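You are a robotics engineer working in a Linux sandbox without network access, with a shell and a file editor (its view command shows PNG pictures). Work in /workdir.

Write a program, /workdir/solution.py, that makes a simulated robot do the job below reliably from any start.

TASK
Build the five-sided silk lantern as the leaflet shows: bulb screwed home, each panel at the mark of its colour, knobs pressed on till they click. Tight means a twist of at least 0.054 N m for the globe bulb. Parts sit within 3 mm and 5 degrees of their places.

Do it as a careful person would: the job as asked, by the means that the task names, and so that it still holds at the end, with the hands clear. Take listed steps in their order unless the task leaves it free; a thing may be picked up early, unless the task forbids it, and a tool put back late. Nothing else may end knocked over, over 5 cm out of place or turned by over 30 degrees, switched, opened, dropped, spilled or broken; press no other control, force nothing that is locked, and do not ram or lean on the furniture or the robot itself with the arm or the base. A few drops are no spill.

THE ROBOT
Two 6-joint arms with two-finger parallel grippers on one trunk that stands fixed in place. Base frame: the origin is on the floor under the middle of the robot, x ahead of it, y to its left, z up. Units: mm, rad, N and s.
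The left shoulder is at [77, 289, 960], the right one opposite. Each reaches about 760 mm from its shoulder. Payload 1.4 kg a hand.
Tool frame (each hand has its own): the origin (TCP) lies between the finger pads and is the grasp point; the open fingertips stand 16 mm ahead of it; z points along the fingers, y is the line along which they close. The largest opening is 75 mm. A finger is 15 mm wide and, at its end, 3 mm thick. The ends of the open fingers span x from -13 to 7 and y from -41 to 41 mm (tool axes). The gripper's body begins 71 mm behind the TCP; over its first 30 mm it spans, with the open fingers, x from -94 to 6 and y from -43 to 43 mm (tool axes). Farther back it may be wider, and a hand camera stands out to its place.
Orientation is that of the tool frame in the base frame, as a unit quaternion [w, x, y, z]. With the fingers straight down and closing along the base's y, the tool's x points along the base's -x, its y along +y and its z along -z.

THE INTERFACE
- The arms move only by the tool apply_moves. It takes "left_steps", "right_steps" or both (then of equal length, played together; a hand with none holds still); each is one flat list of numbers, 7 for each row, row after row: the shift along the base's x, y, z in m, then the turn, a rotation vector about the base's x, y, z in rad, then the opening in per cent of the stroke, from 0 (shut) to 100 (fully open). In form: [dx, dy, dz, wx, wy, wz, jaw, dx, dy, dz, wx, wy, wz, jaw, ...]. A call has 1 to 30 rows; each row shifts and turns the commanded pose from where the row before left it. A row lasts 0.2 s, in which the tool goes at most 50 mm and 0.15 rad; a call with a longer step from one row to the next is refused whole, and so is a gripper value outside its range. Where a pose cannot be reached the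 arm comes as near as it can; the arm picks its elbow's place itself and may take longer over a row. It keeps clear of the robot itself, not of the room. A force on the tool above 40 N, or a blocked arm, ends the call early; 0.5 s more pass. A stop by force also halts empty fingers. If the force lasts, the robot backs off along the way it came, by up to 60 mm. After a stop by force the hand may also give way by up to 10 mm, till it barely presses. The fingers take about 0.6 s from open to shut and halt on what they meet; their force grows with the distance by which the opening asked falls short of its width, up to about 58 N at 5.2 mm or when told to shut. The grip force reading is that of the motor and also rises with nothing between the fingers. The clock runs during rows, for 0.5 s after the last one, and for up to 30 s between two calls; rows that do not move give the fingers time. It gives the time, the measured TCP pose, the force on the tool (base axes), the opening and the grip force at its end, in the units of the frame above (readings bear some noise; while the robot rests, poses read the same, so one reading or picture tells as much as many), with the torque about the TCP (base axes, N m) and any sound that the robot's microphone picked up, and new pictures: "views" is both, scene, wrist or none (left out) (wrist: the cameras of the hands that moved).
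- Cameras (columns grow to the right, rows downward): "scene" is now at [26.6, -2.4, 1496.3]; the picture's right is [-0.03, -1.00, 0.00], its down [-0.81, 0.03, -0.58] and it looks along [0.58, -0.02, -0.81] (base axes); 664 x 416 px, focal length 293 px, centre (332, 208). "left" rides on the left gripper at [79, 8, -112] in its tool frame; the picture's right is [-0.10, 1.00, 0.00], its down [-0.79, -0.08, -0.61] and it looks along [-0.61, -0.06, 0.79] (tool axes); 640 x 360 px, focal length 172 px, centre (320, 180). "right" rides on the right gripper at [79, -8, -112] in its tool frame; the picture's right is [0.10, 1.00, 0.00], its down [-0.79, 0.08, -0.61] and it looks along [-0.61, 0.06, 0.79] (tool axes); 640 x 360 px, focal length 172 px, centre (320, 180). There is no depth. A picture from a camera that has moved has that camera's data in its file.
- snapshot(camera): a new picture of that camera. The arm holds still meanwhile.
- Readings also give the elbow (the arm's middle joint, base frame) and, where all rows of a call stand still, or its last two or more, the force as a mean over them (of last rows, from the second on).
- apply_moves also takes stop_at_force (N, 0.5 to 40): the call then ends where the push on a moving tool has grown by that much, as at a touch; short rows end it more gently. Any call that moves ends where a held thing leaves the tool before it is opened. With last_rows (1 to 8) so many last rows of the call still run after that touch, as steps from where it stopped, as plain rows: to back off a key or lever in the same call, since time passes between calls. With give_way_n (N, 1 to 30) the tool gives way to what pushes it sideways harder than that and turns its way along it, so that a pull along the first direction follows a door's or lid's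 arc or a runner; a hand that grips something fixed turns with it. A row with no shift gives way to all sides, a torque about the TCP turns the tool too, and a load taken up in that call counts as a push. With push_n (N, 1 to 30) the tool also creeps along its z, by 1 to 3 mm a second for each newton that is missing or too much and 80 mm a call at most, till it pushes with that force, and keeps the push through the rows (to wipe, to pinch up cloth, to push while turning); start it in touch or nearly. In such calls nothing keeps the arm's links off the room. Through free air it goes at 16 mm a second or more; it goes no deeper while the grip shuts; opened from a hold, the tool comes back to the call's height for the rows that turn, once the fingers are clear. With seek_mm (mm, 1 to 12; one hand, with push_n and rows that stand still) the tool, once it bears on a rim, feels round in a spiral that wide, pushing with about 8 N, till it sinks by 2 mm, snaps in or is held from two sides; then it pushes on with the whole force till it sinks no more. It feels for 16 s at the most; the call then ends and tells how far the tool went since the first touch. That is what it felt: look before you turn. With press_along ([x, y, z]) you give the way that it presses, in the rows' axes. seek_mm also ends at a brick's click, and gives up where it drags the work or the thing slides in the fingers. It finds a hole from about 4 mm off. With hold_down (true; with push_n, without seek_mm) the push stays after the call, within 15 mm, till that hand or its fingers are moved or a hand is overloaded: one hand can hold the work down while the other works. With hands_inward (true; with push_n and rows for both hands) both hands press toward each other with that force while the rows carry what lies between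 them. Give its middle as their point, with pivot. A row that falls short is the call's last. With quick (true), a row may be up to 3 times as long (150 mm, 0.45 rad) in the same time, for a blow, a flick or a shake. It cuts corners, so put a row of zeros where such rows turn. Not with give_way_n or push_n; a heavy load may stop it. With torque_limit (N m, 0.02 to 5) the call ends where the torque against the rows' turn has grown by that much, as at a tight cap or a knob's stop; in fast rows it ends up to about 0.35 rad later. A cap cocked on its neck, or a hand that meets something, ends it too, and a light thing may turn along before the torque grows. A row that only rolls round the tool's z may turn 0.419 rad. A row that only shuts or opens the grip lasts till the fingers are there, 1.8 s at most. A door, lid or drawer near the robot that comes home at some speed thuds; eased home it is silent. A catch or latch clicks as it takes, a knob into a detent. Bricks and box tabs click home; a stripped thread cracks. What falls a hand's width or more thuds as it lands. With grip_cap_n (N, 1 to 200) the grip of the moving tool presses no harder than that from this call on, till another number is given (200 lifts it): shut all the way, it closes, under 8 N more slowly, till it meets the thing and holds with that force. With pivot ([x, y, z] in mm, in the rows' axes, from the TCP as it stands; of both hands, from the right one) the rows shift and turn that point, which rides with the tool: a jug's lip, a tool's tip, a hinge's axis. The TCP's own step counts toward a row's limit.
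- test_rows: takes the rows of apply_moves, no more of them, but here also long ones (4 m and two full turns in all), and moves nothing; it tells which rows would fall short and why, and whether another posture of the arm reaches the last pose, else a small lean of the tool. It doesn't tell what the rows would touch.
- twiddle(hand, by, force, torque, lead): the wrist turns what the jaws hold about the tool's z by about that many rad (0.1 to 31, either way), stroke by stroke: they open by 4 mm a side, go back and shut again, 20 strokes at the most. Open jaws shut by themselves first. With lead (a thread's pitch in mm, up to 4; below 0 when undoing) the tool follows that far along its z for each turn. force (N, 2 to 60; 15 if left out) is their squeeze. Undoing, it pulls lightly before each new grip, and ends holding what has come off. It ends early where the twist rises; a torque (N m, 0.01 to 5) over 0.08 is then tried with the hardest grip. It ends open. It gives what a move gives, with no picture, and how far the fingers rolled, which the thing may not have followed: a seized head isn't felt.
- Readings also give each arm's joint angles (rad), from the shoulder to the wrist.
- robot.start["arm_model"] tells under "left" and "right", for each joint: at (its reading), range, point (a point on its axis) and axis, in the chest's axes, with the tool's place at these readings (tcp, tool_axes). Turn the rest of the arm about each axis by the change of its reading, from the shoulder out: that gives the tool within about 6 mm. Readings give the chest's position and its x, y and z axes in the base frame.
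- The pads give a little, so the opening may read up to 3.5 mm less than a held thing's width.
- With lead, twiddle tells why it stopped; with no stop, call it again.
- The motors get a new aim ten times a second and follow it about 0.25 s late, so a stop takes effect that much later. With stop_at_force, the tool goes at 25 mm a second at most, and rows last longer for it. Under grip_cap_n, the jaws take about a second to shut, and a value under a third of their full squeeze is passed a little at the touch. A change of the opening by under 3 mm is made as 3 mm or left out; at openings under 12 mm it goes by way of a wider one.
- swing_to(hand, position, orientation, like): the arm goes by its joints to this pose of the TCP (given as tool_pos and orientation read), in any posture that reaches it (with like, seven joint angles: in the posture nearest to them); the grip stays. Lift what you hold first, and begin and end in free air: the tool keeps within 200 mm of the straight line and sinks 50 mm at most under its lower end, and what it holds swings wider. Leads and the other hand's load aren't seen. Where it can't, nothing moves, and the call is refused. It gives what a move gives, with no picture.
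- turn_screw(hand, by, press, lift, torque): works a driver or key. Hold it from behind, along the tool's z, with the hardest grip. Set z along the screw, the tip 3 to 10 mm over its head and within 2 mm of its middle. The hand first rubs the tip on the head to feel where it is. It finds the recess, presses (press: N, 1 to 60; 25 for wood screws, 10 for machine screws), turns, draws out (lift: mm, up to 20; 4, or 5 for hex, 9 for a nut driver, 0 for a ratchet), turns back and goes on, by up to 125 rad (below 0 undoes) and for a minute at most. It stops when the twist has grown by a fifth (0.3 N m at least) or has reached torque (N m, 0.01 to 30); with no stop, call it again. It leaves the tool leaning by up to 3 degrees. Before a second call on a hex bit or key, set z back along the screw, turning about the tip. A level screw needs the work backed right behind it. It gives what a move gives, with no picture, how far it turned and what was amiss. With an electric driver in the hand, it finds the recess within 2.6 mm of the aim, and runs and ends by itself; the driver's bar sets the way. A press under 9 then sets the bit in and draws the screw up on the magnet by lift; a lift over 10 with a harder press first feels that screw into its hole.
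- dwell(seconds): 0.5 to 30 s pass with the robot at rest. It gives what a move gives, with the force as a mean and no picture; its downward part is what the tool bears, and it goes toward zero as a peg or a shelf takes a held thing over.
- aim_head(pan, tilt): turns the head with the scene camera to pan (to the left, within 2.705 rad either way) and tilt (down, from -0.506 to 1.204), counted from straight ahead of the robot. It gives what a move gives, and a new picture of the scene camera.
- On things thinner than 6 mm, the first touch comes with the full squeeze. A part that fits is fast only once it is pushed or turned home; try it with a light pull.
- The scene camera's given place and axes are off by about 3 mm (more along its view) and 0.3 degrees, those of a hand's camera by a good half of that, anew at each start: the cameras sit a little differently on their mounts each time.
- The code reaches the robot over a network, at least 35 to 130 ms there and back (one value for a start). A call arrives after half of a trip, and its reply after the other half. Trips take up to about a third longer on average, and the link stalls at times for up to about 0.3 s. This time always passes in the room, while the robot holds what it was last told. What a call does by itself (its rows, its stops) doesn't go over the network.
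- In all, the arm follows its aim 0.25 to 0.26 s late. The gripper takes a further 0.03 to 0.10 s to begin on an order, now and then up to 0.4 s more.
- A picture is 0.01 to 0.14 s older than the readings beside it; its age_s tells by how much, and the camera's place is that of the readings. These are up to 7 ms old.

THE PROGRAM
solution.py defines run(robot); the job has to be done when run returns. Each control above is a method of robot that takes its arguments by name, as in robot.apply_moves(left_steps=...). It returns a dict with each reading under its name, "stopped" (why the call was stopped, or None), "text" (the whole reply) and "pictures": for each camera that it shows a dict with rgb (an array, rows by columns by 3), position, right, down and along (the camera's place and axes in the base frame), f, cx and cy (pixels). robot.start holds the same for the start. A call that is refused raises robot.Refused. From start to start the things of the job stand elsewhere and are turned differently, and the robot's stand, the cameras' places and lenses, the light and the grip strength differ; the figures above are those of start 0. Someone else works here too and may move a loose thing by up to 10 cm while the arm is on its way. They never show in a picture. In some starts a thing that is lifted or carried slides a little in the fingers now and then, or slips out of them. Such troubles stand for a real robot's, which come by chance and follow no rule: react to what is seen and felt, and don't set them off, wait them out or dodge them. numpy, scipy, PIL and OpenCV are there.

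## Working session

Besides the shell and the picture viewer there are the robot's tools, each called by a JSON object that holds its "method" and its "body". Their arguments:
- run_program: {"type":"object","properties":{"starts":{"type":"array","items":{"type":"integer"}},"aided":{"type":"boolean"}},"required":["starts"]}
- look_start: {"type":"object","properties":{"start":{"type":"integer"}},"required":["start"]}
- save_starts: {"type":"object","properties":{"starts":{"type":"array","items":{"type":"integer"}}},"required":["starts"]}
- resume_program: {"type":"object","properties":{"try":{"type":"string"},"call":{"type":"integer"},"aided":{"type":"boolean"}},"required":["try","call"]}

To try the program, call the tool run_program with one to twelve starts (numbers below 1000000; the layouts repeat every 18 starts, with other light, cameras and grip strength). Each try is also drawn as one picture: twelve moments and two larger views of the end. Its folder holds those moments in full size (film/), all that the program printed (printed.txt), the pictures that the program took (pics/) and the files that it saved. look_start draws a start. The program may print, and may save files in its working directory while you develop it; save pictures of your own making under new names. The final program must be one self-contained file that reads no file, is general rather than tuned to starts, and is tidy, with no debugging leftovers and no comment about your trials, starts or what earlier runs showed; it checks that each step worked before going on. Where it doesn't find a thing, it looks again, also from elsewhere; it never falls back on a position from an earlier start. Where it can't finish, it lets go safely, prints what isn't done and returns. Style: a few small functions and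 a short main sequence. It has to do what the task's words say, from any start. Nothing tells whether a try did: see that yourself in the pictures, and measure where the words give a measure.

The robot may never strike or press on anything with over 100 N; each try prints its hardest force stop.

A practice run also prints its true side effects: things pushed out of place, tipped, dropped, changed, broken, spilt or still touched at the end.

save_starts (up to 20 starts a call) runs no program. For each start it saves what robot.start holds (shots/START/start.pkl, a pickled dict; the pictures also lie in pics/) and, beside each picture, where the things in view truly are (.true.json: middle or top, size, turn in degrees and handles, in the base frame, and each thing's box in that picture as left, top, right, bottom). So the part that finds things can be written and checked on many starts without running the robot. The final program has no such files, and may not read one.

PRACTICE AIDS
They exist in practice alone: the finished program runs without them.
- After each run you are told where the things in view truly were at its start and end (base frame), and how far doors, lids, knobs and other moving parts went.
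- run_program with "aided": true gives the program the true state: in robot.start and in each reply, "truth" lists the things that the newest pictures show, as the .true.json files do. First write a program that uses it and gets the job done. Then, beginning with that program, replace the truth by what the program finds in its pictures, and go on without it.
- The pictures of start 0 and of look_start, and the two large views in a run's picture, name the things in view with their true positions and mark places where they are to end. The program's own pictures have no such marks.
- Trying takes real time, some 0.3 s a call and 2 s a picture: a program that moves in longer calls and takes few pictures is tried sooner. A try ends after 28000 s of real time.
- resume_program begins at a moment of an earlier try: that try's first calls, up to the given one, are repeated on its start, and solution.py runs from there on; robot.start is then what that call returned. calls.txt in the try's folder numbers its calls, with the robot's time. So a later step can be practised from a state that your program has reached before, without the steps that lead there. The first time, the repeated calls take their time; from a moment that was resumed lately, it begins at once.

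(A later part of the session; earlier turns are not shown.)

```bash
cd /workdir; wc -l src/*.py; cat src/p1_geom.py src/p2_vision.py
```

```text
  175 src/p1_geom.py
  308 src/p2_vision.py
  114 src/p3_parts.py
  183 src/p4_arm.py
  200 src/p5_room.py
   95 src/p6_survey.py
   75 src/p7_plan.py
  271 src/p8_skills.py
  192 src/p9_job.py
 1613 total
import contextlib
import itertools
import math
from collections import namedtuple

import cv2
import numpy as np
from scipy.linalg import block_diag
from scipy.optimize import linear_sum_assignment
from scipy.sparse.csgraph import dijkstra
from scipy.spatial import ConvexHull
from scipy.spatial.transform import Rotation

# ---------------------------------------------------------------- geometry (mm, rad, 4x4 poses)

rad = math.radians
FIFTH = 2 * math.pi / 5
UP = np.array([0.0, 0.0, 1.0])


def shift(x=0.0, y=0.0, z=0.0):
    pose = np.eye(4)
    pose[:3, 3] = x, y, z
    return pose


def turn(axis, angle):
    """Turn about x, y or z (0, 1, 2); an array of angles gives an array of poses."""
    i, j = (axis + 1) % 3, (axis + 2) % 3
    pose = np.tile(np.eye(4), np.shape(angle) + (1, 1))
    pose[..., i, i] = pose[..., j, j] = np.cos(angle)
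    pose[..., j, i] = np.sin(angle)
    pose[..., i, j] = -np.sin(angle)
    return pose


def inv(pose):
    return np.linalg.inv(pose)


def place(pose, points):
    return np.asarray(points) @ np.swapaxes(pose[..., :3, :3], -1, -2) + (
        pose[..., None, :3, 3] if np.ndim(points) > 1 else pose[..., :3, 3])


def nudged(pose, twist):
    """The pose shifted by twist[:3] and turned about its own origin by twist[3:], in outer axes."""
    out = pose.copy()
    out[:3, :3] = Rotation.from_rotvec(twist[3:]).as_matrix() @ pose[:3, :3]
    out[:3, 3] += twist[:3]
    return out


def twist_to(a, b):
    return np.r_[b[:3, 3] - a[:3, 3], Rotation.from_matrix(b[:3, :3] @ a[:3, :3].T).as_rotvec()]


def near(a, b, distance, degrees):
    return np.all(np.linalg.norm(twist_to(a, b).reshape(2, 3), axis=1) < [distance, rad(degrees)])


def raised(pose, height):
    return shift(z=height) @ pose


def unit(v):
    return v / np.maximum(np.linalg.norm(v, axis=-1, keepdims=True), 1e-9)


def heading(v):
    return math.atan2(v[1], v[0])


def wrapped(angle, period=2 * math.pi):
    return (angle + period / 2) % period - period / 2


def upright(point, yaw=0.0):
    return shift(*point) @ turn(2, yaw)


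def set_down(pose):
    """The pose made level, on the table."""
    return upright((*pose[:2, 3], TABLE), heading(pose[:3, 0]))


def spins(count):
    return turn(2, 2 * math.pi * np.arange(count) / count)


def along(direction):
    """A turn that takes z to the direction by the shortest way."""
    azimuth = heading(direction)
    return turn(2, azimuth) @ turn(1, math.atan2(math.hypot(*direction[:2]), direction[2])) @ turn(2, -azimuth)


def polygon(count, radius, z=0.0):
    angles = 2 * math.pi * np.arange(count) / count
    return np.c_[radius * np.cos(angles), radius * np.sin(angles), np.full(count, z)]


def rectangle(xs, ys, z=0.0):
    return np.array([[xs[0], ys[0], z], [xs[1], ys[0], z], [xs[1], ys[1], z], [xs[0], ys[1], z]], float)


def box_corners(xs, ys, zs):
    return np.array(list(itertools.product(xs, ys, zs)), float)


# ---------------------------------------------------------------- arm kinematics

JOINTS = [0, 1, 3, 4, 5, 6]
LIMITS = np.array([[-2.58, -1.53, 0.45, -1.535, 0.04, -2.059], [3.01, 2.05, 3.05, 1.535, 3.1, 2.059]])
UPPER_ARM, FOREARM, WRIST_DROP = 264.0, (245.0, 60.0), 74.0
TOOL = turn(1, math.pi) @ shift(44.0, 0.0, 166.3)


def hand_pose(point, yaw, lean=0.0):
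    """Tool pose with the fingers down and the camera behind; lean tips the fingers towards yaw."""
    return upright(point, yaw) @ turn(1, math.pi - lean)


def hand_poses(point, yaws, leans):
    """The tool poses for all pairs of these yaws and leans, in degrees."""
    return hand_pose(point, *np.radians(list(itertools.product(yaws, leans))).T)


def shoulder(side):
    return np.array([60.0, 300.0 * side, 960.0])


def links(side, q):
    """Frames of the six joints and of the tool; side is +1 for left, and q may be an array of postures."""
    q = np.moveaxis(np.asarray(q), -1, 0)
    steps = [shift(*shoulder(side)) @ turn(2, -side * q[0]),
             shift(x=20) @ turn(1, q[1]),
             shift(z=UPPER_ARM) @ turn(1, q[2] - math.pi / 2),
             shift(FOREARM[0], 0, FOREARM[1]) @ turn(1, q[3] - math.pi / 2),
             shift(z=-WRIST_DROP) @ turn(0, side * (q[4] - math.pi / 2)),
             turn(2, side * q[5]), TOOL]
    return list(itertools.accumulate(steps, np.matmul))


def forward(side, q):
    return links(side, q)[-1]


def jacobian(side, q):
    *frames, tool = links(side, q)
    axes = [f[:3, k] * s for f, k, s in zip(frames, (2, 1, 1, 1, 0, 2), (-side, 1, 1, 1, side, side))]
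    return np.array([np.r_[np.cross(a, tool[:3, 3] - f[:3, 3]), a] for a, f in zip(axes, frames)]).T


def inverse(side, pose):
    """Joint angles for a tool pose (or an array of them); the arm is stretched where it is too far."""
    wrist = pose @ inv(TOOL)
    x, y, z = np.moveaxis(wrist[..., :3, 3] - shoulder(side), -1, 0)
    azimuth = np.arctan2(y, x)
    m = turn(2, -azimuth) @ wrist
    pitch = np.arctan2(m[..., 0, 2], m[..., 2, 2])
    out, up = np.hypot(x, y) - 20 + WRIST_DROP * np.sin(pitch), z + WRIST_DROP * np.cos(pitch)
    fore = math.hypot(*FOREARM)
    bend = np.arccos(np.clip((out ** 2 + up ** 2 - UPPER_ARM ** 2 - fore ** 2) / (2 * UPPER_ARM * fore), -1, 1))
    q2 = np.arctan2(out, up) - np.arctan2(fore * np.sin(bend), UPPER_ARM + fore * np.cos(bend))
    q3 = bend + heading(FOREARM)
    return np.stack([-side * azimuth, q2, q3, pitch + math.pi - q2 - q3,
                     math.pi / 2 - side * np.arcsin(np.clip(m[..., 1, 2], -1, 1)),
                     side * np.arctan2(m[..., 1, 0], m[..., 1, 1])], -1)


def leeway(q):
    """How far the posture is from the nearest joint limit."""
    return np.minimum(q - LIMITS[0], LIMITS[1] - q).min(-1)


# ---------------------------------------------------------------- pictures

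# Hue and its spread (degrees), then the ranges of saturation and brightness, all from log(RGB).
MATERIALS = {
    "wood": (61, 11, 0.27, 1.1, 3.7, 9.0),
    "walnut": (50, 13, 0.3, 1.4, 2.4, 4.3),
    "brass": (74, 10, 0.75, 9.0, 2.8, 9.0),
    "gold": (71, 12, 0.23, 9.0, 2.6, 9.0),
    "white": (0, 999, -1.0, 0.26, 4.85, 9.0),
    "ivory": (65, 18, -1.0, 0.36, 3.9, 9.0),
    "black": (0, 999, -1.0, 1.2, 0.0, 4.45),
    "red": (30, 11, 0.6, 9.0, 2.6, 9.0),
    "yellow": (82, 8, 0.6, 9.0, 3.3, 9.0),
    "green": (135, 22, 0.3, 9.0, 2.6, 9.0),
    "blue": (255, 18, 0.35, 9.0, 2.4, 9.0),
    "purple": (303, 18, 0.35, 9.0, 2.4, 9.0),
}
COLOURS = ("red", "yellow", "green", "blue", "purple")
BLENDS = {"silk": dict.fromkeys(COLOURS, 1.0), "glass": {"white": 1.0, "ivory": 0.45},
          "pine": {"wood": 1.0, "walnut": 0.6}}
LAYER = {name: k for k, name in enumerate([*MATERIALS, *BLENDS])}


def within(value, low, high, soft):
    return np.clip(np.minimum(value - low, high - value) / soft + 0.5, 0, 1)


def tones(rgb):
    r, g, b = np.moveaxis(np.log(rgb + 8), -1, 0)
    warm, sunny = r - g, (r + g - 2 * b) / math.sqrt(3)
    return np.degrees(np.arctan2(sunny, warm)), np.hypot(warm, sunny), (r + g + b) / 3


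class Picture:
    """A camera picture with its pose and, for each material, a map of how much a pixel looks like it."""

    def __init__(self, data):
        self.rgb = np.asarray(data["rgb"], np.float32)
        self.focal, self.centre = data["f"], np.array([data["cx"], data["cy"]]) - 0.5
        self.pose = shift(*data["position"])
        self.pose[:3, :3] = Rotation.from_matrix(np.c_[data["right"], data["down"], data["along"]]).as_matrix()
        hue, saturation, brightness = tones(cv2.GaussianBlur(self.rgb, (0, 0), 0.5))
        maps = [np.exp(-0.5 * (wrapped(hue - h, 360) / spread) ** 2) * within(saturation, s0, s1, 0.16)
                * within(brightness, b0, b1, 0.8) for h, spread, s0, s1, b0, b1 in MATERIALS.values()]
        maps += [np.max([share * maps[LAYER[name]] for name, share in blend.items()], 0) for blend in BLENDS.values()]
        self.maps = np.array(maps, np.float32)
        self.maps[:, [0, -1]] = self.maps[:, :, [0, -1]] = 0

    @property
    def eye(self):
        return self.pose[:3, 3]

    def pixels(self, points):
        local = (points - self.eye) @ self.pose[:3, :3]
        return local[..., :2] / np.maximum(local[..., 2:], 1.0) * self.focal + self.centre

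    def on_level(self, pixel, z):
        ray = self.pose[:3, :3] @ np.r_[(pixel - self.centre) / self.focal, 1.0]
        return self.eye + ray * (z - self.eye[2]) / ray[2]

    def contains(self, pixels):
        return np.all((pixels > 3) & (pixels < np.array(self.rgb.shape[1::-1]) - 4), -1)

    def likeness(self, layer, pixels):
        height, width = self.maps.shape[1:]
        u, v = np.moveaxis(pixels + 0.5, -1, 0)
        return self.maps[layer, v.clip(0, height - 1).astype(int), u.clip(0, width - 1).astype(int)]

    def outward(self, points, tangents):
        """Pixels of edge points, and the edges' normals there, pointing away from the material."""
        pixels = self.pixels(points)
        along = unit(self.pixels(points + 0.1 * tangents) - pixels)
        return pixels, np.stack([-along[..., 1], along[..., 0]], -1)

    def find_edges(self, pixels, normals, layers, reach):
        """Offsets along the normals to the nearest steps out of each material, and their quality."""
        steps = np.arange(-reach - 2, reach + 2.01, 0.5)
        line = pixels[:, None] + steps[:, None] * normals[:, None]
        beside = (normals[:, ::-1] * [0.7, -0.7])[:, None]
        profile = sum(cv2.remap(self.rgb, (line + k * beside).astype(np.float32), None, cv2.INTER_CUBIC,
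                                borderMode=cv2.BORDER_REPLICATE) for k in (-1, 0, 1)) / 3
        like = self.likeness(layers[:, None], line)
        slope = np.linalg.norm(profile[:, 2:] - profile[:, :-2], axis=2)
        before, peak, after = slope[:, 1:-3], slope[:, 2:-2], slope[:, 3:-1]
        quality = ((peak >= before) & (peak >= after) & (peak > 5)) * peak / (peak + 15) \
            * like[:, :-6] * (1.25 - like[:, 6:]) * np.exp(-0.5 * (steps[3:-3] / reach) ** 2)
        rows, best = np.arange(len(pixels)), quality.argmax(1)
        a, b, c = before[rows, best], peak[rows, best], after[rows, best]
        return steps[3:-3][best] + 0.25 * (a - c) / np.minimum(a - 2 * b + c, -1e-6), quality[rows, best]


# ---------------------------------------------------------------- shapes, and fitting them to pictures

def hidden(points, eye, solids):
    """Which points have a convex solid between them and the eye."""
    mask = np.zeros(len(points), bool)
    for planes in solids:
        start = points @ planes[:, :3].T + planes[:, 3]
        rate = (eye - points) @ planes[:, :3].T
        cross = -start / np.where(np.abs(rate) < 1e-9, 1e-9, rate)
        enter = np.where(rate <= -1e-9, cross, 0).max(1)
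        mask |= np.maximum(enter, 0) < np.where(rate > -1e-9, cross, 1).min(1)
    return mask


class Shape:
    """The edges that a thing shows, each with its material on the left, and the convex bodies that it is made of.

    A plain thing is of one material throughout, so that only its silhouette shows."""

    def __init__(self, plain=False):
        self.plain, self.edges, self.cones, self.balls, self.bodies, self.corners = plain, [], [], [], [], []

    def face(self, corners, material, step=3.0, cut_out=False, sides=None):
        """A flat face, counter-clockwise from outside; cut_out makes it a patch within that material."""
        corners = np.asarray(corners, float)
        normal = unit(np.cross(corners - corners.mean(0), np.roll(corners, -1, 0) - corners.mean(0)).sum(0))
        for k in range(len(corners)) if sides is None else sides:
            a, b = corners[k], corners[(k + 1) % len(corners)]
            for part in np.linspace(0, 1, max(1, round(np.linalg.norm(b - a) / step)) + 2)[1:-1]:
                self.edges.append([*(a + part * (b - a)), *unit(a - b if cut_out else b - a), LAYER[material],
                                   self.plain, *normal])
        return self

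    def prism(self, outline, height, material, step=3.0):
        low, high = np.asarray(outline, float), np.asarray(outline) + height * UP
        for k in range(len(low)):
            self.face([low[k - 1], low[k], high[k], high[k - 1]], material, step)
        return self.face(high, material, step).face(low[::-1], material, step).body(np.r_[low, high])

    def rim(self, z, radius, material, count=24):
        """The lower end of a cylinder's wall."""
        for x, y, _ in polygon(count, 1.0):
            self.edges.append([radius * x, radius * y, z, -y, x, 0, LAYER[material], self.plain, x, y, 0])
        return self

    def cone(self, low, high, material, step=3.0):
        """A wall turned about z, between two (height, radius) pairs."""
        slope = (high[1] - low[1]) / (high[0] - low[0])
        for z, r in np.linspace(low, high, round((high[0] - low[0]) / step) + 3)[1:-1]:
            self.cones.append([z, r, slope, LAYER[material]])
        return self.turned(low, high)

    def ball(self, z, radius, material):
        self.balls.append((z * UP, radius, LAYER[material]))
        return self.turned(*[(z + radius * math.sin(a), radius * math.cos(a)) for a in np.linspace(-1.3, 1.3, 5)])

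    def turned(self, *profile):
        return self.body(np.vstack([polygon(10, r, z) for z, r in profile]))

    def body(self, corners):
        self.bodies.append(np.unique(ConvexHull(corners).equations.round(5), axis=0))
        self.corners.extend(corners)
        return self

    def solids(self, pose, grow=0.0):
        """The bodies, each as its bounding planes."""
        back = inv(pose)
        return [planes @ back - [0, 0, 0, grow] for planes in self.bodies]

    def distance(self, pose, points):
        """How far the points are from the bodies at the least."""
        local = place(inv(pose), points)
        found = np.maximum(local - np.max(self.corners, 0), np.min(self.corners, 0) - local).max(-1)
        near = found < 70
        found[near] = np.maximum(found[near], np.min(
            [(local[near] @ planes[:, :3].T + planes[:, 3]).max(-1) for planes in self.bodies], 0))
        return found

    def filling(self):
        """Points about a finger's width apart that fill the bodies."""
        ticks = [np.linspace(a, b, int((b - a) / 14) + 2) for a, b in zip(np.min(self.corners, 0), np.max(self.corners, 0))]
        points = box_corners(*ticks)
        return np.r_[points[self.distance(np.eye(4), points) < 4], self.corners[::3]]

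    def outline(self, pose, eye, others=()):
        """Points, tangents and materials of the edges that can be seen from the eye."""
        local = place(inv(pose), eye)
        edges, parts = np.reshape(self.edges, (-1, 11)), [np.zeros((0, 7))]
        edges = edges[(unit(local - edges[:, :3]) * edges[:, 8:]).sum(1) > 0.1 * (1 - edges[:, 7]), :8]
        z, r, slope, layer = np.reshape(self.cones, (-1, 4)).T
        cosine = (r + slope * (local[2] - z)) / math.hypot(*local[:2])
        for angle in heading(local) + np.arccos(cosine.clip(-1, 1)) * [[-1], [1]]:
            normals = np.c_[np.cos(angle), np.sin(angle), -slope]
            points = np.c_[r[:, None] * normals[:, :2], z]
            parts.append(np.c_[points, unit(np.cross(local - points, normals)), layer][np.abs(cosine) < 1])
        for centre, radius, layer in self.balls:
            sine = min(radius / np.linalg.norm(local - centre), 1.0)
            normals = polygon(round(9 * radius ** 0.5), math.sqrt(1 - sine ** 2), sine) @ along(local - centre)[:3, :3].T
            points = centre + radius * normals
            parts.append(np.c_[points, unit(np.cross(local - points, normals)), np.full(len(points), layer)])
        found = np.r_[edges, np.insert(np.vstack(parts), 7, self.plain, 1)]
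        points, tangents = place(pose, found[:, :3]), found[:, 3:6] @ pose[:3, :3].T
        behind = points + 200 * found[:, 7:] * unit(points - eye)
        seen = ~hidden(behind, eye, self.solids(pose, -0.2)) & ~hidden(points, eye, others)
        return points[seen], tangents[seen], found[seen, 6].astype(int)


class Group:
    """Shapes that are fast to each other, each given with its pose in the group's frame."""

    def __init__(self, *members):
        self.members = list(members)

    def solids(self, pose, grow=0.0):
        return [solid for shape, at in self.members for solid in shape.solids(pose @ at, grow)]

    def distance(self, pose, points):
        return np.min([shape.distance(pose @ at, points) for shape, at in self.members], 0)

    def outline(self, pose, eye, others=()):
        solids = [shape.solids(pose @ at, -0.3) for shape, at in self.members]
        parts = [shape.outline(pose @ at, eye, sum(solids[:k] + solids[k + 1:], list(others)))
                 for k, (shape, at) in enumerate(self.members)]
        return tuple(map(np.concatenate, zip(*parts)))


def scores(picture, outline, origin, twists, gaps):
    """How well an outline parts its materials from the rest, when nudged by each twist; gaps are in pixels."""
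    points, tangents, layers = (values[::len(outline[0]) // 100 + 1] for values in outline)
    points = points + twists[:, None, :3] + np.cross(twists[:, None, 3:], points - origin)
    pixels, normals = picture.outward(points, tangents)
    normals *= np.resize(gaps, len(layers))[:, None]
    parted = picture.likeness(layers, pixels - normals) - picture.likeness(layers, pixels + normals)
    return parted.sum(1) / max(len(layers), 8)


def narrow(picture, others, shape, expected, covariance, random):
    """Draw poses from the covariance, and then ever closer round those that suit the picture best."""
    root, mean, scatter = np.linalg.cholesky(covariance), np.zeros(6), 1.3 * np.eye(6)
    outline = shape.outline(expected, picture.eye, others)
    size = picture.focal / np.linalg.norm(picture.eye - expected[:3, 3])
    for widest in np.clip(size * np.array([9, 7, 5, 3, 2]), 2.5, 16):
        draws = mean + random.normal(size=(800, 6)) @ scatter.T
        merit = scores(picture, outline, expected[:3, 3], draws @ root.T, np.geomspace(2, widest, 3))
        best = draws[np.argsort(0.003 * (draws ** 2).sum(1) - merit)[:20]]
        mean, scatter = best[:8].mean(0), np.linalg.cholesky(np.cov(best.T) + 0.1 * scatter @ scatter.T)
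    return nudged(expected, root @ best[0])


def locate(picture, others, shape, expected, covariance, enough=0.85, tries=6):
    """The best of some fits that start from the expected pose and from different searches."""
    random, task = np.random.default_rng(0), (picture, others, shape, expected, covariance)
    fits = [Fit(*task, reaches=(8, 6, 4, 3, 2, 1.5))]
    while len(fits) <= tries and not any(fit.share > enough for fit in fits):
        fits.append(Fit(*task, narrow(*task, random)))
    return max(fits, key=lambda fit: fit.count * fit.share)


def scan(picture, shape, cells, step, others=(), allowed=None):
    """The poses that suit the picture best, one for each cell: a pose that is shifted over a square of 100 mm."""
    ticks = np.arange(-50, 50, step)
    twists = np.c_[box_corners(ticks, ticks, [0]), np.zeros((len(ticks) ** 2, 3))]
    found = []
    for cell in cells:
        free = twists[allowed(cell, twists[:, :3])] if allowed else twists
        if len(free):
            merit = scores(picture, shape.outline(cell, picture.eye, others), cell[:3, 3], free, (1.5, 0.4 * step))
            found.append((merit.max(), nudged(cell, free[merit.argmax()])))
    return [pose for _, pose in sorted(found, key=lambda pair: -pair[0])]


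def spread(sigmas, about=np.eye(4), thing=None):
    """Covariance of a thing's twist from standard deviations (mm and degrees) along and about a frame's axes."""
    root = np.kron(np.eye(2), about[:3, :3]) * np.r_[sigmas[:3], np.radians(sigmas[3:])]
    if thing is not None:
        root[:3] += np.cross(root[3:].T, thing[:3, 3] - about[:3, 3]).T
    return root @ root.T


class Fit:
    """A shape's pose fitted to the edges in a picture, held near an expected pose; other solids may hide it in part.

    Glare and blur make all edges seem to lie a little in or out, which is a seventh unknown (in pixels)."""
    EDGE_NOISE, EDGE_BIAS = 0.5, 0.3

    def __init__(self, picture, others, shape, expected, covariance, start=None, reaches=(5, 4, 3, 2, 1.5)):
        self.pose = expected if start is None else start
        prior = np.linalg.inv(block_diag(covariance, self.EDGE_BIAS ** 2))
        for reach in reaches:
            rows, gaps, quality = self.measure(picture, others, shape, reach)
            step, off = np.zeros(7), np.r_[twist_to(self.pose, expected), 0]
            for _ in range(5):
                misfit = gaps - rows @ step
                weights = (quality > 0.08) / (1 + (misfit / (0.3 * reach)) ** 2) ** 2 / self.EDGE_NOISE ** 2
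                information = rows.T * weights @ rows + prior
                step = np.linalg.solve(information, rows.T @ (weights * gaps) + prior @ off)
            self.pose = nudged(self.pose, step[:6])
        self.covariance = np.linalg.inv(information)[:6, :6]
        self.information = np.linalg.inv(self.covariance) - prior[:6, :6]
        self.count = int(((quality > 0.08) & (np.abs(misfit) < 0.6)).sum())
        self.share = self.count / max(len(gaps), 14)
        self.good = self.share > (0.33 if self.count > 80 else 0.5)

    def measure(self, picture, others, shape, reach):
        points, tangents, layers = shape.outline(self.pose, picture.eye, others)
        pixels, normals = picture.outward(points, tangents)
        keep = picture.contains(pixels)
        if not keep.any():
            return np.zeros((0, 7)), np.zeros(0), np.zeros(0)
        points, pixels, normals = points[keep], pixels[keep], normals[keep]
        depth = (points - picture.eye) @ picture.pose[:3, 2]
        pull = np.c_[normals * picture.focal, -((pixels - picture.centre) * normals).sum(1)] / depth[:, None]
        pull = pull @ picture.pose[:3, :3].T
        rows = np.c_[pull, np.cross(points - self.pose[:3, 3], pull), np.ones(len(pull))]
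        return (rows, *picture.find_edges(pixels, normals, layers[keep], reach))
```

```bash
cd /workdir; cat src/p3_parts.py src/p4_arm.py
```

```text
# ---------------------------------------------------------------- the parts (origins on their undersides)

TABLE, DECK, SOCKET_TOP, HOLE_RADIUS = 740.0, 34.2, 60.0, 72.2
POST_HEIGHT, PIN_LENGTH, TENON_LENGTH = 111.7, 18.2, 14.0
PANEL_HEIGHT, RING_HEIGHT, GLOBE_HEIGHT, KNOB_HEIGHT = 110.0, 10.0, 44.5, 10.4
BULB_CAUGHT, BULB_HOME = 51.5, 46.0
KEY = np.array([[-5.4, -6.3, 0], [1.0, -6.3, 0], [8.35, 0, 0], [1.0, 6.3, 0], [-5.4, 6.3, 0]])


def corner(k):
    return turn(2, k * FIFTH) @ shift(HOLE_RADIUS, 0, DECK)


def side(k):
    """Frame in the middle between posts k and k + 1, with x along the side."""
    return turn(2, (k + 0.5) * FIFTH) @ shift(HOLE_RADIUS * math.cos(FIFTH / 2), 0, DECK) @ turn(2, math.pi / 2)


def base_shape():
    shape = Shape().face(polygon(5, 95.06, DECK), "wood")
    for k in range(5):
        shape.face(place(side(k), rectangle((-16, 16), (-16.6, -7.2))), "wood", cut_out=True, sides=(1, 2, 3))
        shape.face(place(corner(k), KEY), "wood", cut_out=True)
    shape.body(np.r_[polygon(5, 95.06), polygon(5, 95.06, DECK)]).body(np.r_[polygon(5, 106), polygon(5, 106, 16)])
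    return shape.turned((DECK, 18.5), (SOCKET_TOP + 1, 16))


def post_shape():
    shape, tip = Shape().cone((0, 11.3), (POST_HEIGHT, 11.3), "walnut", 4).rim(0, 11.3, "walnut", 56), POST_HEIGHT + PIN_LENGTH - 2.9
    shape.cone((POST_HEIGHT, 2.9), (tip, 2.9), "brass", 2).rim(POST_HEIGHT, 2.9, "brass", 16).ball(tip, 2.9, "brass")
    for groove, lip in itertools.product((-126, 126), (-1, 1)):
        strip = [[11.3, 0, 0], [11.3, lip, 0], [11.3, lip, POST_HEIGHT], [11.3, 0, POST_HEIGHT]]
        shape.face(place(turn(2, rad(groove + 12.8 * lip)), strip[::lip]), "walnut", 8, sides=[3])
    return shape.turned((-TENON_LENGTH, 6), (0, 6))


def ring_shape():
    shape = Shape().face(polygon(5, 93.0, RING_HEIGHT), "wood").face(polygon(5, 50.2, RING_HEIGHT), "wood", cut_out=True)
    band = [polygon(5, radius, z)[:2] for radius in (50.2, 93.0) for z in (0, RING_HEIGHT)]
    for k in range(5):
        shape.face(polygon(8, 3.9) + polygon(5, HOLE_RADIUS, RING_HEIGHT)[k], "wood", cut_out=True)
        shape.body(place(turn(2, k * FIFTH), np.vstack(band)))
    return shape


def bulb_shape():
    shape = Shape(plain=True).ball(GLOBE_HEIGHT, 20.5, "glass").cone((12.4, 9.9), (35, 18.1), "glass")
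    return shape.rim(12.4, 9.9, "glass").turned((0, 6.2), (12.4, 6.2))


def panel_rack_shape():
    shape = Shape().prism(rectangle((-46, 46), (-95.7, 95.7)), 23, "pine")
    for y, end in itertools.product(range(-72, 73, 36), spins(2)):
        shape.face(place(end, rectangle((36, 46), (y - 3, y + 3), 23)), "pine", cut_out=True, sides=(0, 2))
        shape.face(place(end, [[46, y - 3, 6], [46, y + 3, 6], [46, y + 3, 23], [46, y - 3, 23]]), "pine", cut_out=True, sides=(0, 1, 3))
    return shape


def gripper_shape(opening):
    """The fingers and the body of a hand, in the tool frame."""
    shape = Shape().body(box_corners((-96, 10), (-50, 50), (-200, -68)))
    for sign in (-1, 1):
        sections = [box_corners((back, 7), sign * (opening / 2 + np.array(faces)), [z])
                    for z, back, faces in ((17, -9, (1, 3)), (-10, -26, (2, 9)), (-70, -94, (6, 26)))]
        shape.body(np.vstack(sections[:2])).body(np.vstack(sections[1:]))
    return shape


def finger_edges():
    """The outline of the open fingers as the hand's camera sees them."""
    edge = np.array([[-37.5, 37.5, -30.6], [-8.55, 37.5, 11.4], [6, 41.35, 12.4], [6, 43.95, -6.6], [6, 55.9, -36.6]])
    return Shape().face(edge[::-1], "black", 2, sides=(0, 1, 3)).face(edge * [1, -1, 1], "black", 2, sides=(0, 2, 3))


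def furniture_shape():
    """What stands round the work place, from the front left corner of the table's green top."""
    shape = Shape().body(box_corners((135, 700), (17, 600), (0, 122))).body(box_corners((290, 700), (60, 600), (0, 270)))
    return shape.body(box_corners((360, 700), (-495, -1500), (0, 270))).body(box_corners((0, 360), (-960, -1500), (0, 110)))


BASE, POST, RING, BULB = base_shape(), post_shape(), ring_shape(), bulb_shape()
HOLDER = Shape(plain=True).prism(polygon(20, 25), 15, "gold", 9)
KNOB = Shape(plain=True).ball(KNOB_HEIGHT, 9.9, "gold").cone((0, 6.5), (7, 9.25), "gold", 1.5).rim(0, 6.5, "gold")
PANELS = {colour: Shape(plain=True).prism(rectangle((-37, 37), (-2, 2)), PANEL_HEIGHT, colour, 4)
          for colour in (*COLOURS, "silk")}
LEAFLET = Shape().face([[0, 0, 0], [0, -425, 0], [155, -425, 260], [155, 0, 260]], "white", 6)
LEAFLET_STAND = Shape().body([[x, y, z] for y in (5, -430) for x, z in ((-5, 0), (145, 265), (300, 0), (300, 265))])
TABLE_TOP = Shape().face(rectangle((0, 330), (-700, 0)), "wood", 6, cut_out=True, sides=(2, 3))
TABLE_TOP.face(rectangle((327, 400), (-640, -502)), "white", 2, sides=(2, 3))
POST_RACK = Shape().prism(rectangle((-27.5, 27.5), (-115, 115)), 30, "pine")
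PANEL_RACK = panel_rack_shape()
POST_BORES = [shift(0, 45 * k, 18) @ turn(2, math.pi) for k in range(2, -3, -1)]
PANEL_SLOTS = [shift(0, 36 * k, 6) for k in range(2, -3, -1)]
LYING_BULB = shift(z=5.5) @ turn(1, rad(70.5))

# How a sort of part is handled: tool poses in its frame; turns that leave it the same; the opening before the grip,
# the width in it and the squeeze; how far it is lifted; the height over its seat at which it starts to go in; the tip
# that goes in first; and how far it may sit off in the fingers (mm and degrees in the tool's axes).
Kind = namedtuple("Kind", "grasps turns opening width squeeze lift entry tip slip")
BASES = Kind(hand_poses((0, 0, 55), range(0, 360, 12), range(0, 31, 10)), spins(1), 56, 31.5, 200, 0, 0, 0, None)
BULBS = Kind(np.array([grasp @ turn(2, rad(roll)) @ shift(z=-6) for roll in (0, -18, 18)
                       for grasp in hand_poses((0, 0, GLOBE_HEIGHT), [0], range(-70, 71, 10))]),
             spins(24), 54, 38.3, 25, 50, 8.5, 0.0, (2.5, 1.5, 1.0, 3, 8, 3))
POSTS = Kind(hand_poses((0, 0, 100), range(0, 360, 6), range(0, 41, 10)),
             spins(1), 36, 21.6, 200, 50, TENON_LENGTH, -TENON_LENGTH, (2.5, 0.6, 0.2, 0.3, 4, 1))
SILKS = Kind(np.concatenate([hand_poses((x, 0, 92), [0], range(-10, 51, 10)) for x in (0, -10, 10)]),
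             spins(2), 20, 3.0, 200, 100, POST_HEIGHT, 0.0, (0,) * 6)
RINGS = Kind(np.array([side(0) @ shift(z=-DECK + 2 + 6 * abs(pose[2, 0])) @ pose @ shift(z=-16)
                       for pose in hand_poses((0, 0, 0), (0, 180), range(-20, 31, 10))]),
             spins(5), 54, 33.6, 200, 40, PIN_LENGTH, 0.0, (2.5, 1.5, 2.5, 2, 6, 1.5))
KNOBS = Kind(hand_poses((0, 0, KNOB_HEIGHT), [0], range(-30, 41, 10)) @ shift(z=-10.5),
             spins(24), 34, 17.5, 200, 40, PIN_LENGTH - RING_HEIGHT, 0.0, (1.5, 0.6, 0.2, 0.2, 0.2, 0.1))


# ---------------------------------------------------------------- the arms

STIFFNESS = np.array([80, 80, 70, 12, 12, 10]) * 1e3
SLACK = np.array([[-7, -23, -19, -10, -9, -10], [7, 23, 12, 10, 9, 10]]) * 1e-3
BACKLASH = 2.2e-3
OFFSET_DOUBT = np.r_[np.radians([1.5, 2.0, 2.0, 3.0, 2.5, 2.5]), 5.0, 5.0, 4.0]
STROKE = 75.0


class Setback(Exception):
    """A step did not work out; if that is because a thing was not found at its place, this names it."""

    def __init__(self, text, astray=None):
        super().__init__(text)
        self.astray = astray


class Arm:
    """An arm, steered by joint angles; what its camera sees corrects the offsets of its joint readings."""

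    def __init__(self, robot, name):
        self.robot, self.name, self.side = robot, name, 1 if name == "left" else -1
        self.offsets, self.drift = np.zeros(9), OFFSET_DOUBT ** 2
        self.other = self.q = self.held = self.hold = self.planned_hold = self.hold_doubt = self.way_out = None
        self.read(robot.start)
        self.aim, self.push, self.jaw, self.adrift, self.clicked = self.q, 0.0, STROKE, True, False
        self.mount = inv(self.pose) @ Picture(robot.start["pictures"][name]).pose

    def call(self, control, **arguments):
        """Use a control and read both arms afresh, as even the one that rests creeps."""
        try:
            reply = getattr(self.robot, control)(**arguments)
        except self.robot.Refused as refusal:
            raise Setback("a call was refused: %s" % refusal)
        self.read(reply)
        self.other.read(reply)
        self.clicked |= any(sound in str(reply.get("heard")) for sound in ("snap", "click"))

    def read(self, reply):
        value = {key[len(self.name) + 1:]: v for key, v in reply.items() if key.startswith(self.name)}
        q = np.array(value["joint angles"])[JOINTS]
        q += np.linalg.pinv(jacobian(self.side, q)[:3]) @ (value["tool_pos"] - forward(self.side, q)[:3, 3])
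        if self.q is not None:
            q[0] = np.clip(self.q[0], q[0] - BACKLASH, q[0] + BACKLASH)
            moved = np.minimum(np.abs(q - self.q), 0.5)
            self.drift += np.r_[0.01 * moved + 0.0007 * (moved.max() > 0.002), np.full(3, 2.0 * moved.max())] ** 2
        self.q, self.opening, self.reply, self.picture = q, value["opening"], reply, None
        self.force, self.twist = np.array(value.get("mean force", value["wrist_force"])), value["wrist_torque"][2]
        self.correct(0.0)

    def correct(self, change):
        self.offsets = self.offsets + change
        if self.held:
            self.held.pose = self.pose @ self.hold

    @property
    def pose(self):
        return shift(*self.offsets[6:]) @ forward(self.side, self.q + self.offsets[:6])

    @property
    def grips(self):
        """Whether the opening is that of the part that should be in the fingers."""
        return abs(self.opening - self.held.kind.width) < min(3.0, self.held.kind.width / 2)

    def posture(self, pose):
        return inverse(self.side, shift(*-self.offsets[6:]) @ pose) - self.offsets[:6]

    def play(self, aims, jaw=None, rest=1, **options):
        """Send postures as rows, split where they are too far apart, and then some rows of rest."""
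        self.jaw = min(self.jaw if jaw is None else jaw, STROKE)
        aims = [self.aim, *np.clip(aims, LIMITS[0], LIMITS[1])]
        aims += aims[-1:] * rest
        rows = [[*twist * [1e-3, 1e-3, 1e-3, 1, 1, 1], self.jaw / STROKE * 100]
                for a, b in zip(aims, aims[1:]) for twist in self.steps(a, b)]
        self.aim = aims[-1]
        for first in range(0, len(rows), 30):
            steps = {self.name + "_steps": np.ravel(rows[first:first + 30]).tolist()}
            self.call("apply_moves", **steps, **options)
            if self.reply["stopped"] or "out of reach" in self.reply["text"]:
                for arm in (self, self.other):
                    arm.aim, arm.push, arm.adrift = arm.q, 0.0, True
                raise Setback("the %s arm was stopped: %s" % (self.name, self.reply["stopped"] or "out of reach"))

    def steps(self, a, b):
        for count in itertools.count(1):
            poses = forward(self.side, np.linspace(a, b, count + 1))
            twists = np.array([twist_to(*pair) for pair in zip(poses, poses[1:])])
            if np.all(np.linalg.norm(twists.reshape(-1, 2, 3), axis=2) < [48, 0.14]):
                return twists

    def anchor(self):
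        """If the commanded pose is not known, as after a stop, command the arm afresh to where it is."""
        if self.adrift:
            self.aim, self.push, self.adrift, pose = self.q, 0.0, False, forward(self.side, self.q)
            x, y, z, w = Rotation.from_matrix(pose[:3, :3]).as_quat()
            self.call("swing_to", hand=self.name, position=pose[:3, 3].tolist(), orientation=[w, x, y, z],
                      like=np.insert(self.q, 2, 0.0).tolist())

    def follow(self, postures, push=0.0, **options):
        """Pass through the postures, leading each joint by its friction, and bearing down with a push (N)."""
        give = -jacobian(self.side, self.q)[2] / STIFFNESS
        aims, lead, last = [], np.clip(self.aim - self.q - self.push * give, *(1.3 * SLACK)), self.q
        for q, force in zip(postures, np.linspace(self.push, push, 4)[1:].tolist() + [push] * len(postures)):
            step = q - last
            least = SLACK * np.interp(np.abs(step), (0.003, 0.015), (0.55, 0.9))
            lead = np.where(step > 3e-4, np.maximum(lead, least[1]), np.where(step < -3e-4, np.minimum(lead, least[0]), lead))
            aims.append(q + lead + force * give)
            last = q
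        aims[-1], self.push = last + lead + push * give, push
        self.play(aims, **options)

    def glide(self, goal, step=15.0, **options):
        """Move the tool along a straight line."""
        start = self.pose
        twist = twist_to(start, goal)
        count = int(max(np.linalg.norm(twist[:3]), 250 * np.linalg.norm(twist[3:])) / step) + 1
        self.follow([self.posture(nudged(start, twist * (k + 1) / count)) for k in range(count)], **options)

    def aside(self, twists, point):
        """Postures that shift a point sideways and turn it about the vertical, with the light joints alone."""
        joints = [0, 3, 4, 5]
        weights = np.array([1, 1, 0.1, 15, 15, 60])
        postures = np.tile(self.q, (len(twists), 1))
        postures[:, joints] += np.linalg.lstsq((self.sway(point)[:, joints].T * weights).T, (twists * weights).T, None)[0].T
        return postures

    def settle(self, goal, within=0.7, tip=np.zeros(3), tries=4, by_dip=False):
        """Repeat small sideways corrections until a point that rides with the tool is over its goal, or would dip onto it."""
        for _ in range(tries):
            miss, arc = twist_to(self.pose @ shift(*tip), goal @ shift(*tip)), self.sway(place(self.pose, tip))[:, 1]
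            miss -= miss[2] * (arc / arc[2] if by_dip else np.eye(6)[2])
            if np.linalg.norm(miss[:2]) < within and abs(miss[5]) < 0.015 * within:
                return
            self.follow(self.aside(miss[None], place(self.pose, tip)))

    def dip(self, depth):
        """Lower or raise the tool by the shoulder alone; friction keeps the other joints just where they are."""
        goal, aim, self.push = self.pose[2, 3] - depth, self.q + 0.3 * (self.aim - self.q), 0.0
        aim[1] = self.q[1] + (0.02 if depth > 0 else -0.014)
        for _ in range(3):
            aim[1] += (goal - self.pose[2, 3]) / jacobian(self.side, self.q)[2, 1]
            self.play(np.linspace(self.aim, aim, 4)[1:])
            if (self.pose[2, 3] - goal) * np.sign(depth) < 1.5 or self.force[2] * np.sign(depth) > 3.5:
                return

    def stir(self, goal, tip, radius, yaw, push):
        """Bear down lightly and move the tip round its goal in widening loops, so that it finds its hole."""
        phase = np.linspace(0, 1, 28)
        size = np.abs(np.sin(math.pi * phase ** 1.5)) ** 0.7
        loops = np.c_[radius * np.sin(22 * phase), radius * np.sin(17 * phase + 1), np.zeros((28, 3)), yaw * np.sin(13 * phase)]
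        miss = twist_to(self.pose @ shift(*tip), goal @ shift(*tip)) * [1, 1, 0, 0, 0, 1]
        self.follow(self.aside(miss + size[:, None] * loops, place(self.pose, tip)), push)

    def bear(self, push):
        self.follow([self.q] * 4, push, rest=2)

    def grip(self, opening, **options):
        self.play([self.aim], jaw=opening, rest=4, **options)

    def withdraw(self):
        """Leave a tight place by the way that was noted on going in."""
        way_out, self.way_out = self.way_out, None
        if way_out is not None:
            self.glide(way_out, 12)

    def look(self):
        self.picture = self.picture or Picture(self.robot.snapshot(camera=self.name)["pictures"][self.name])
        self.picture.pose = self.pose @ self.mount
        return self.picture

    def calibrate(self):
        """Learn just how the camera sits on the hand, from where it sees the open fingers."""
        picture = self.look()
        fit = locate(picture, (), finger_edges(), self.pose, spread((1.5, 1.5, 1.5, 0.12, 0.12, 0.12), picture.pose, self.pose), 0.7)
        if fit.share > 0.35:
            self.mount = inv(fit.pose) @ picture.pose

    def sway(self, point):
        """How a change of the offsets moves a frame at this point that rides with the tool."""
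        rates = np.c_[jacobian(self.side, self.q + self.offsets[:6]), np.eye(6, 3)]
        return np.r_[rates[:3] + np.cross(rates[3:].T, point - self.pose[:3, 3]).T, rates[3:]]
```

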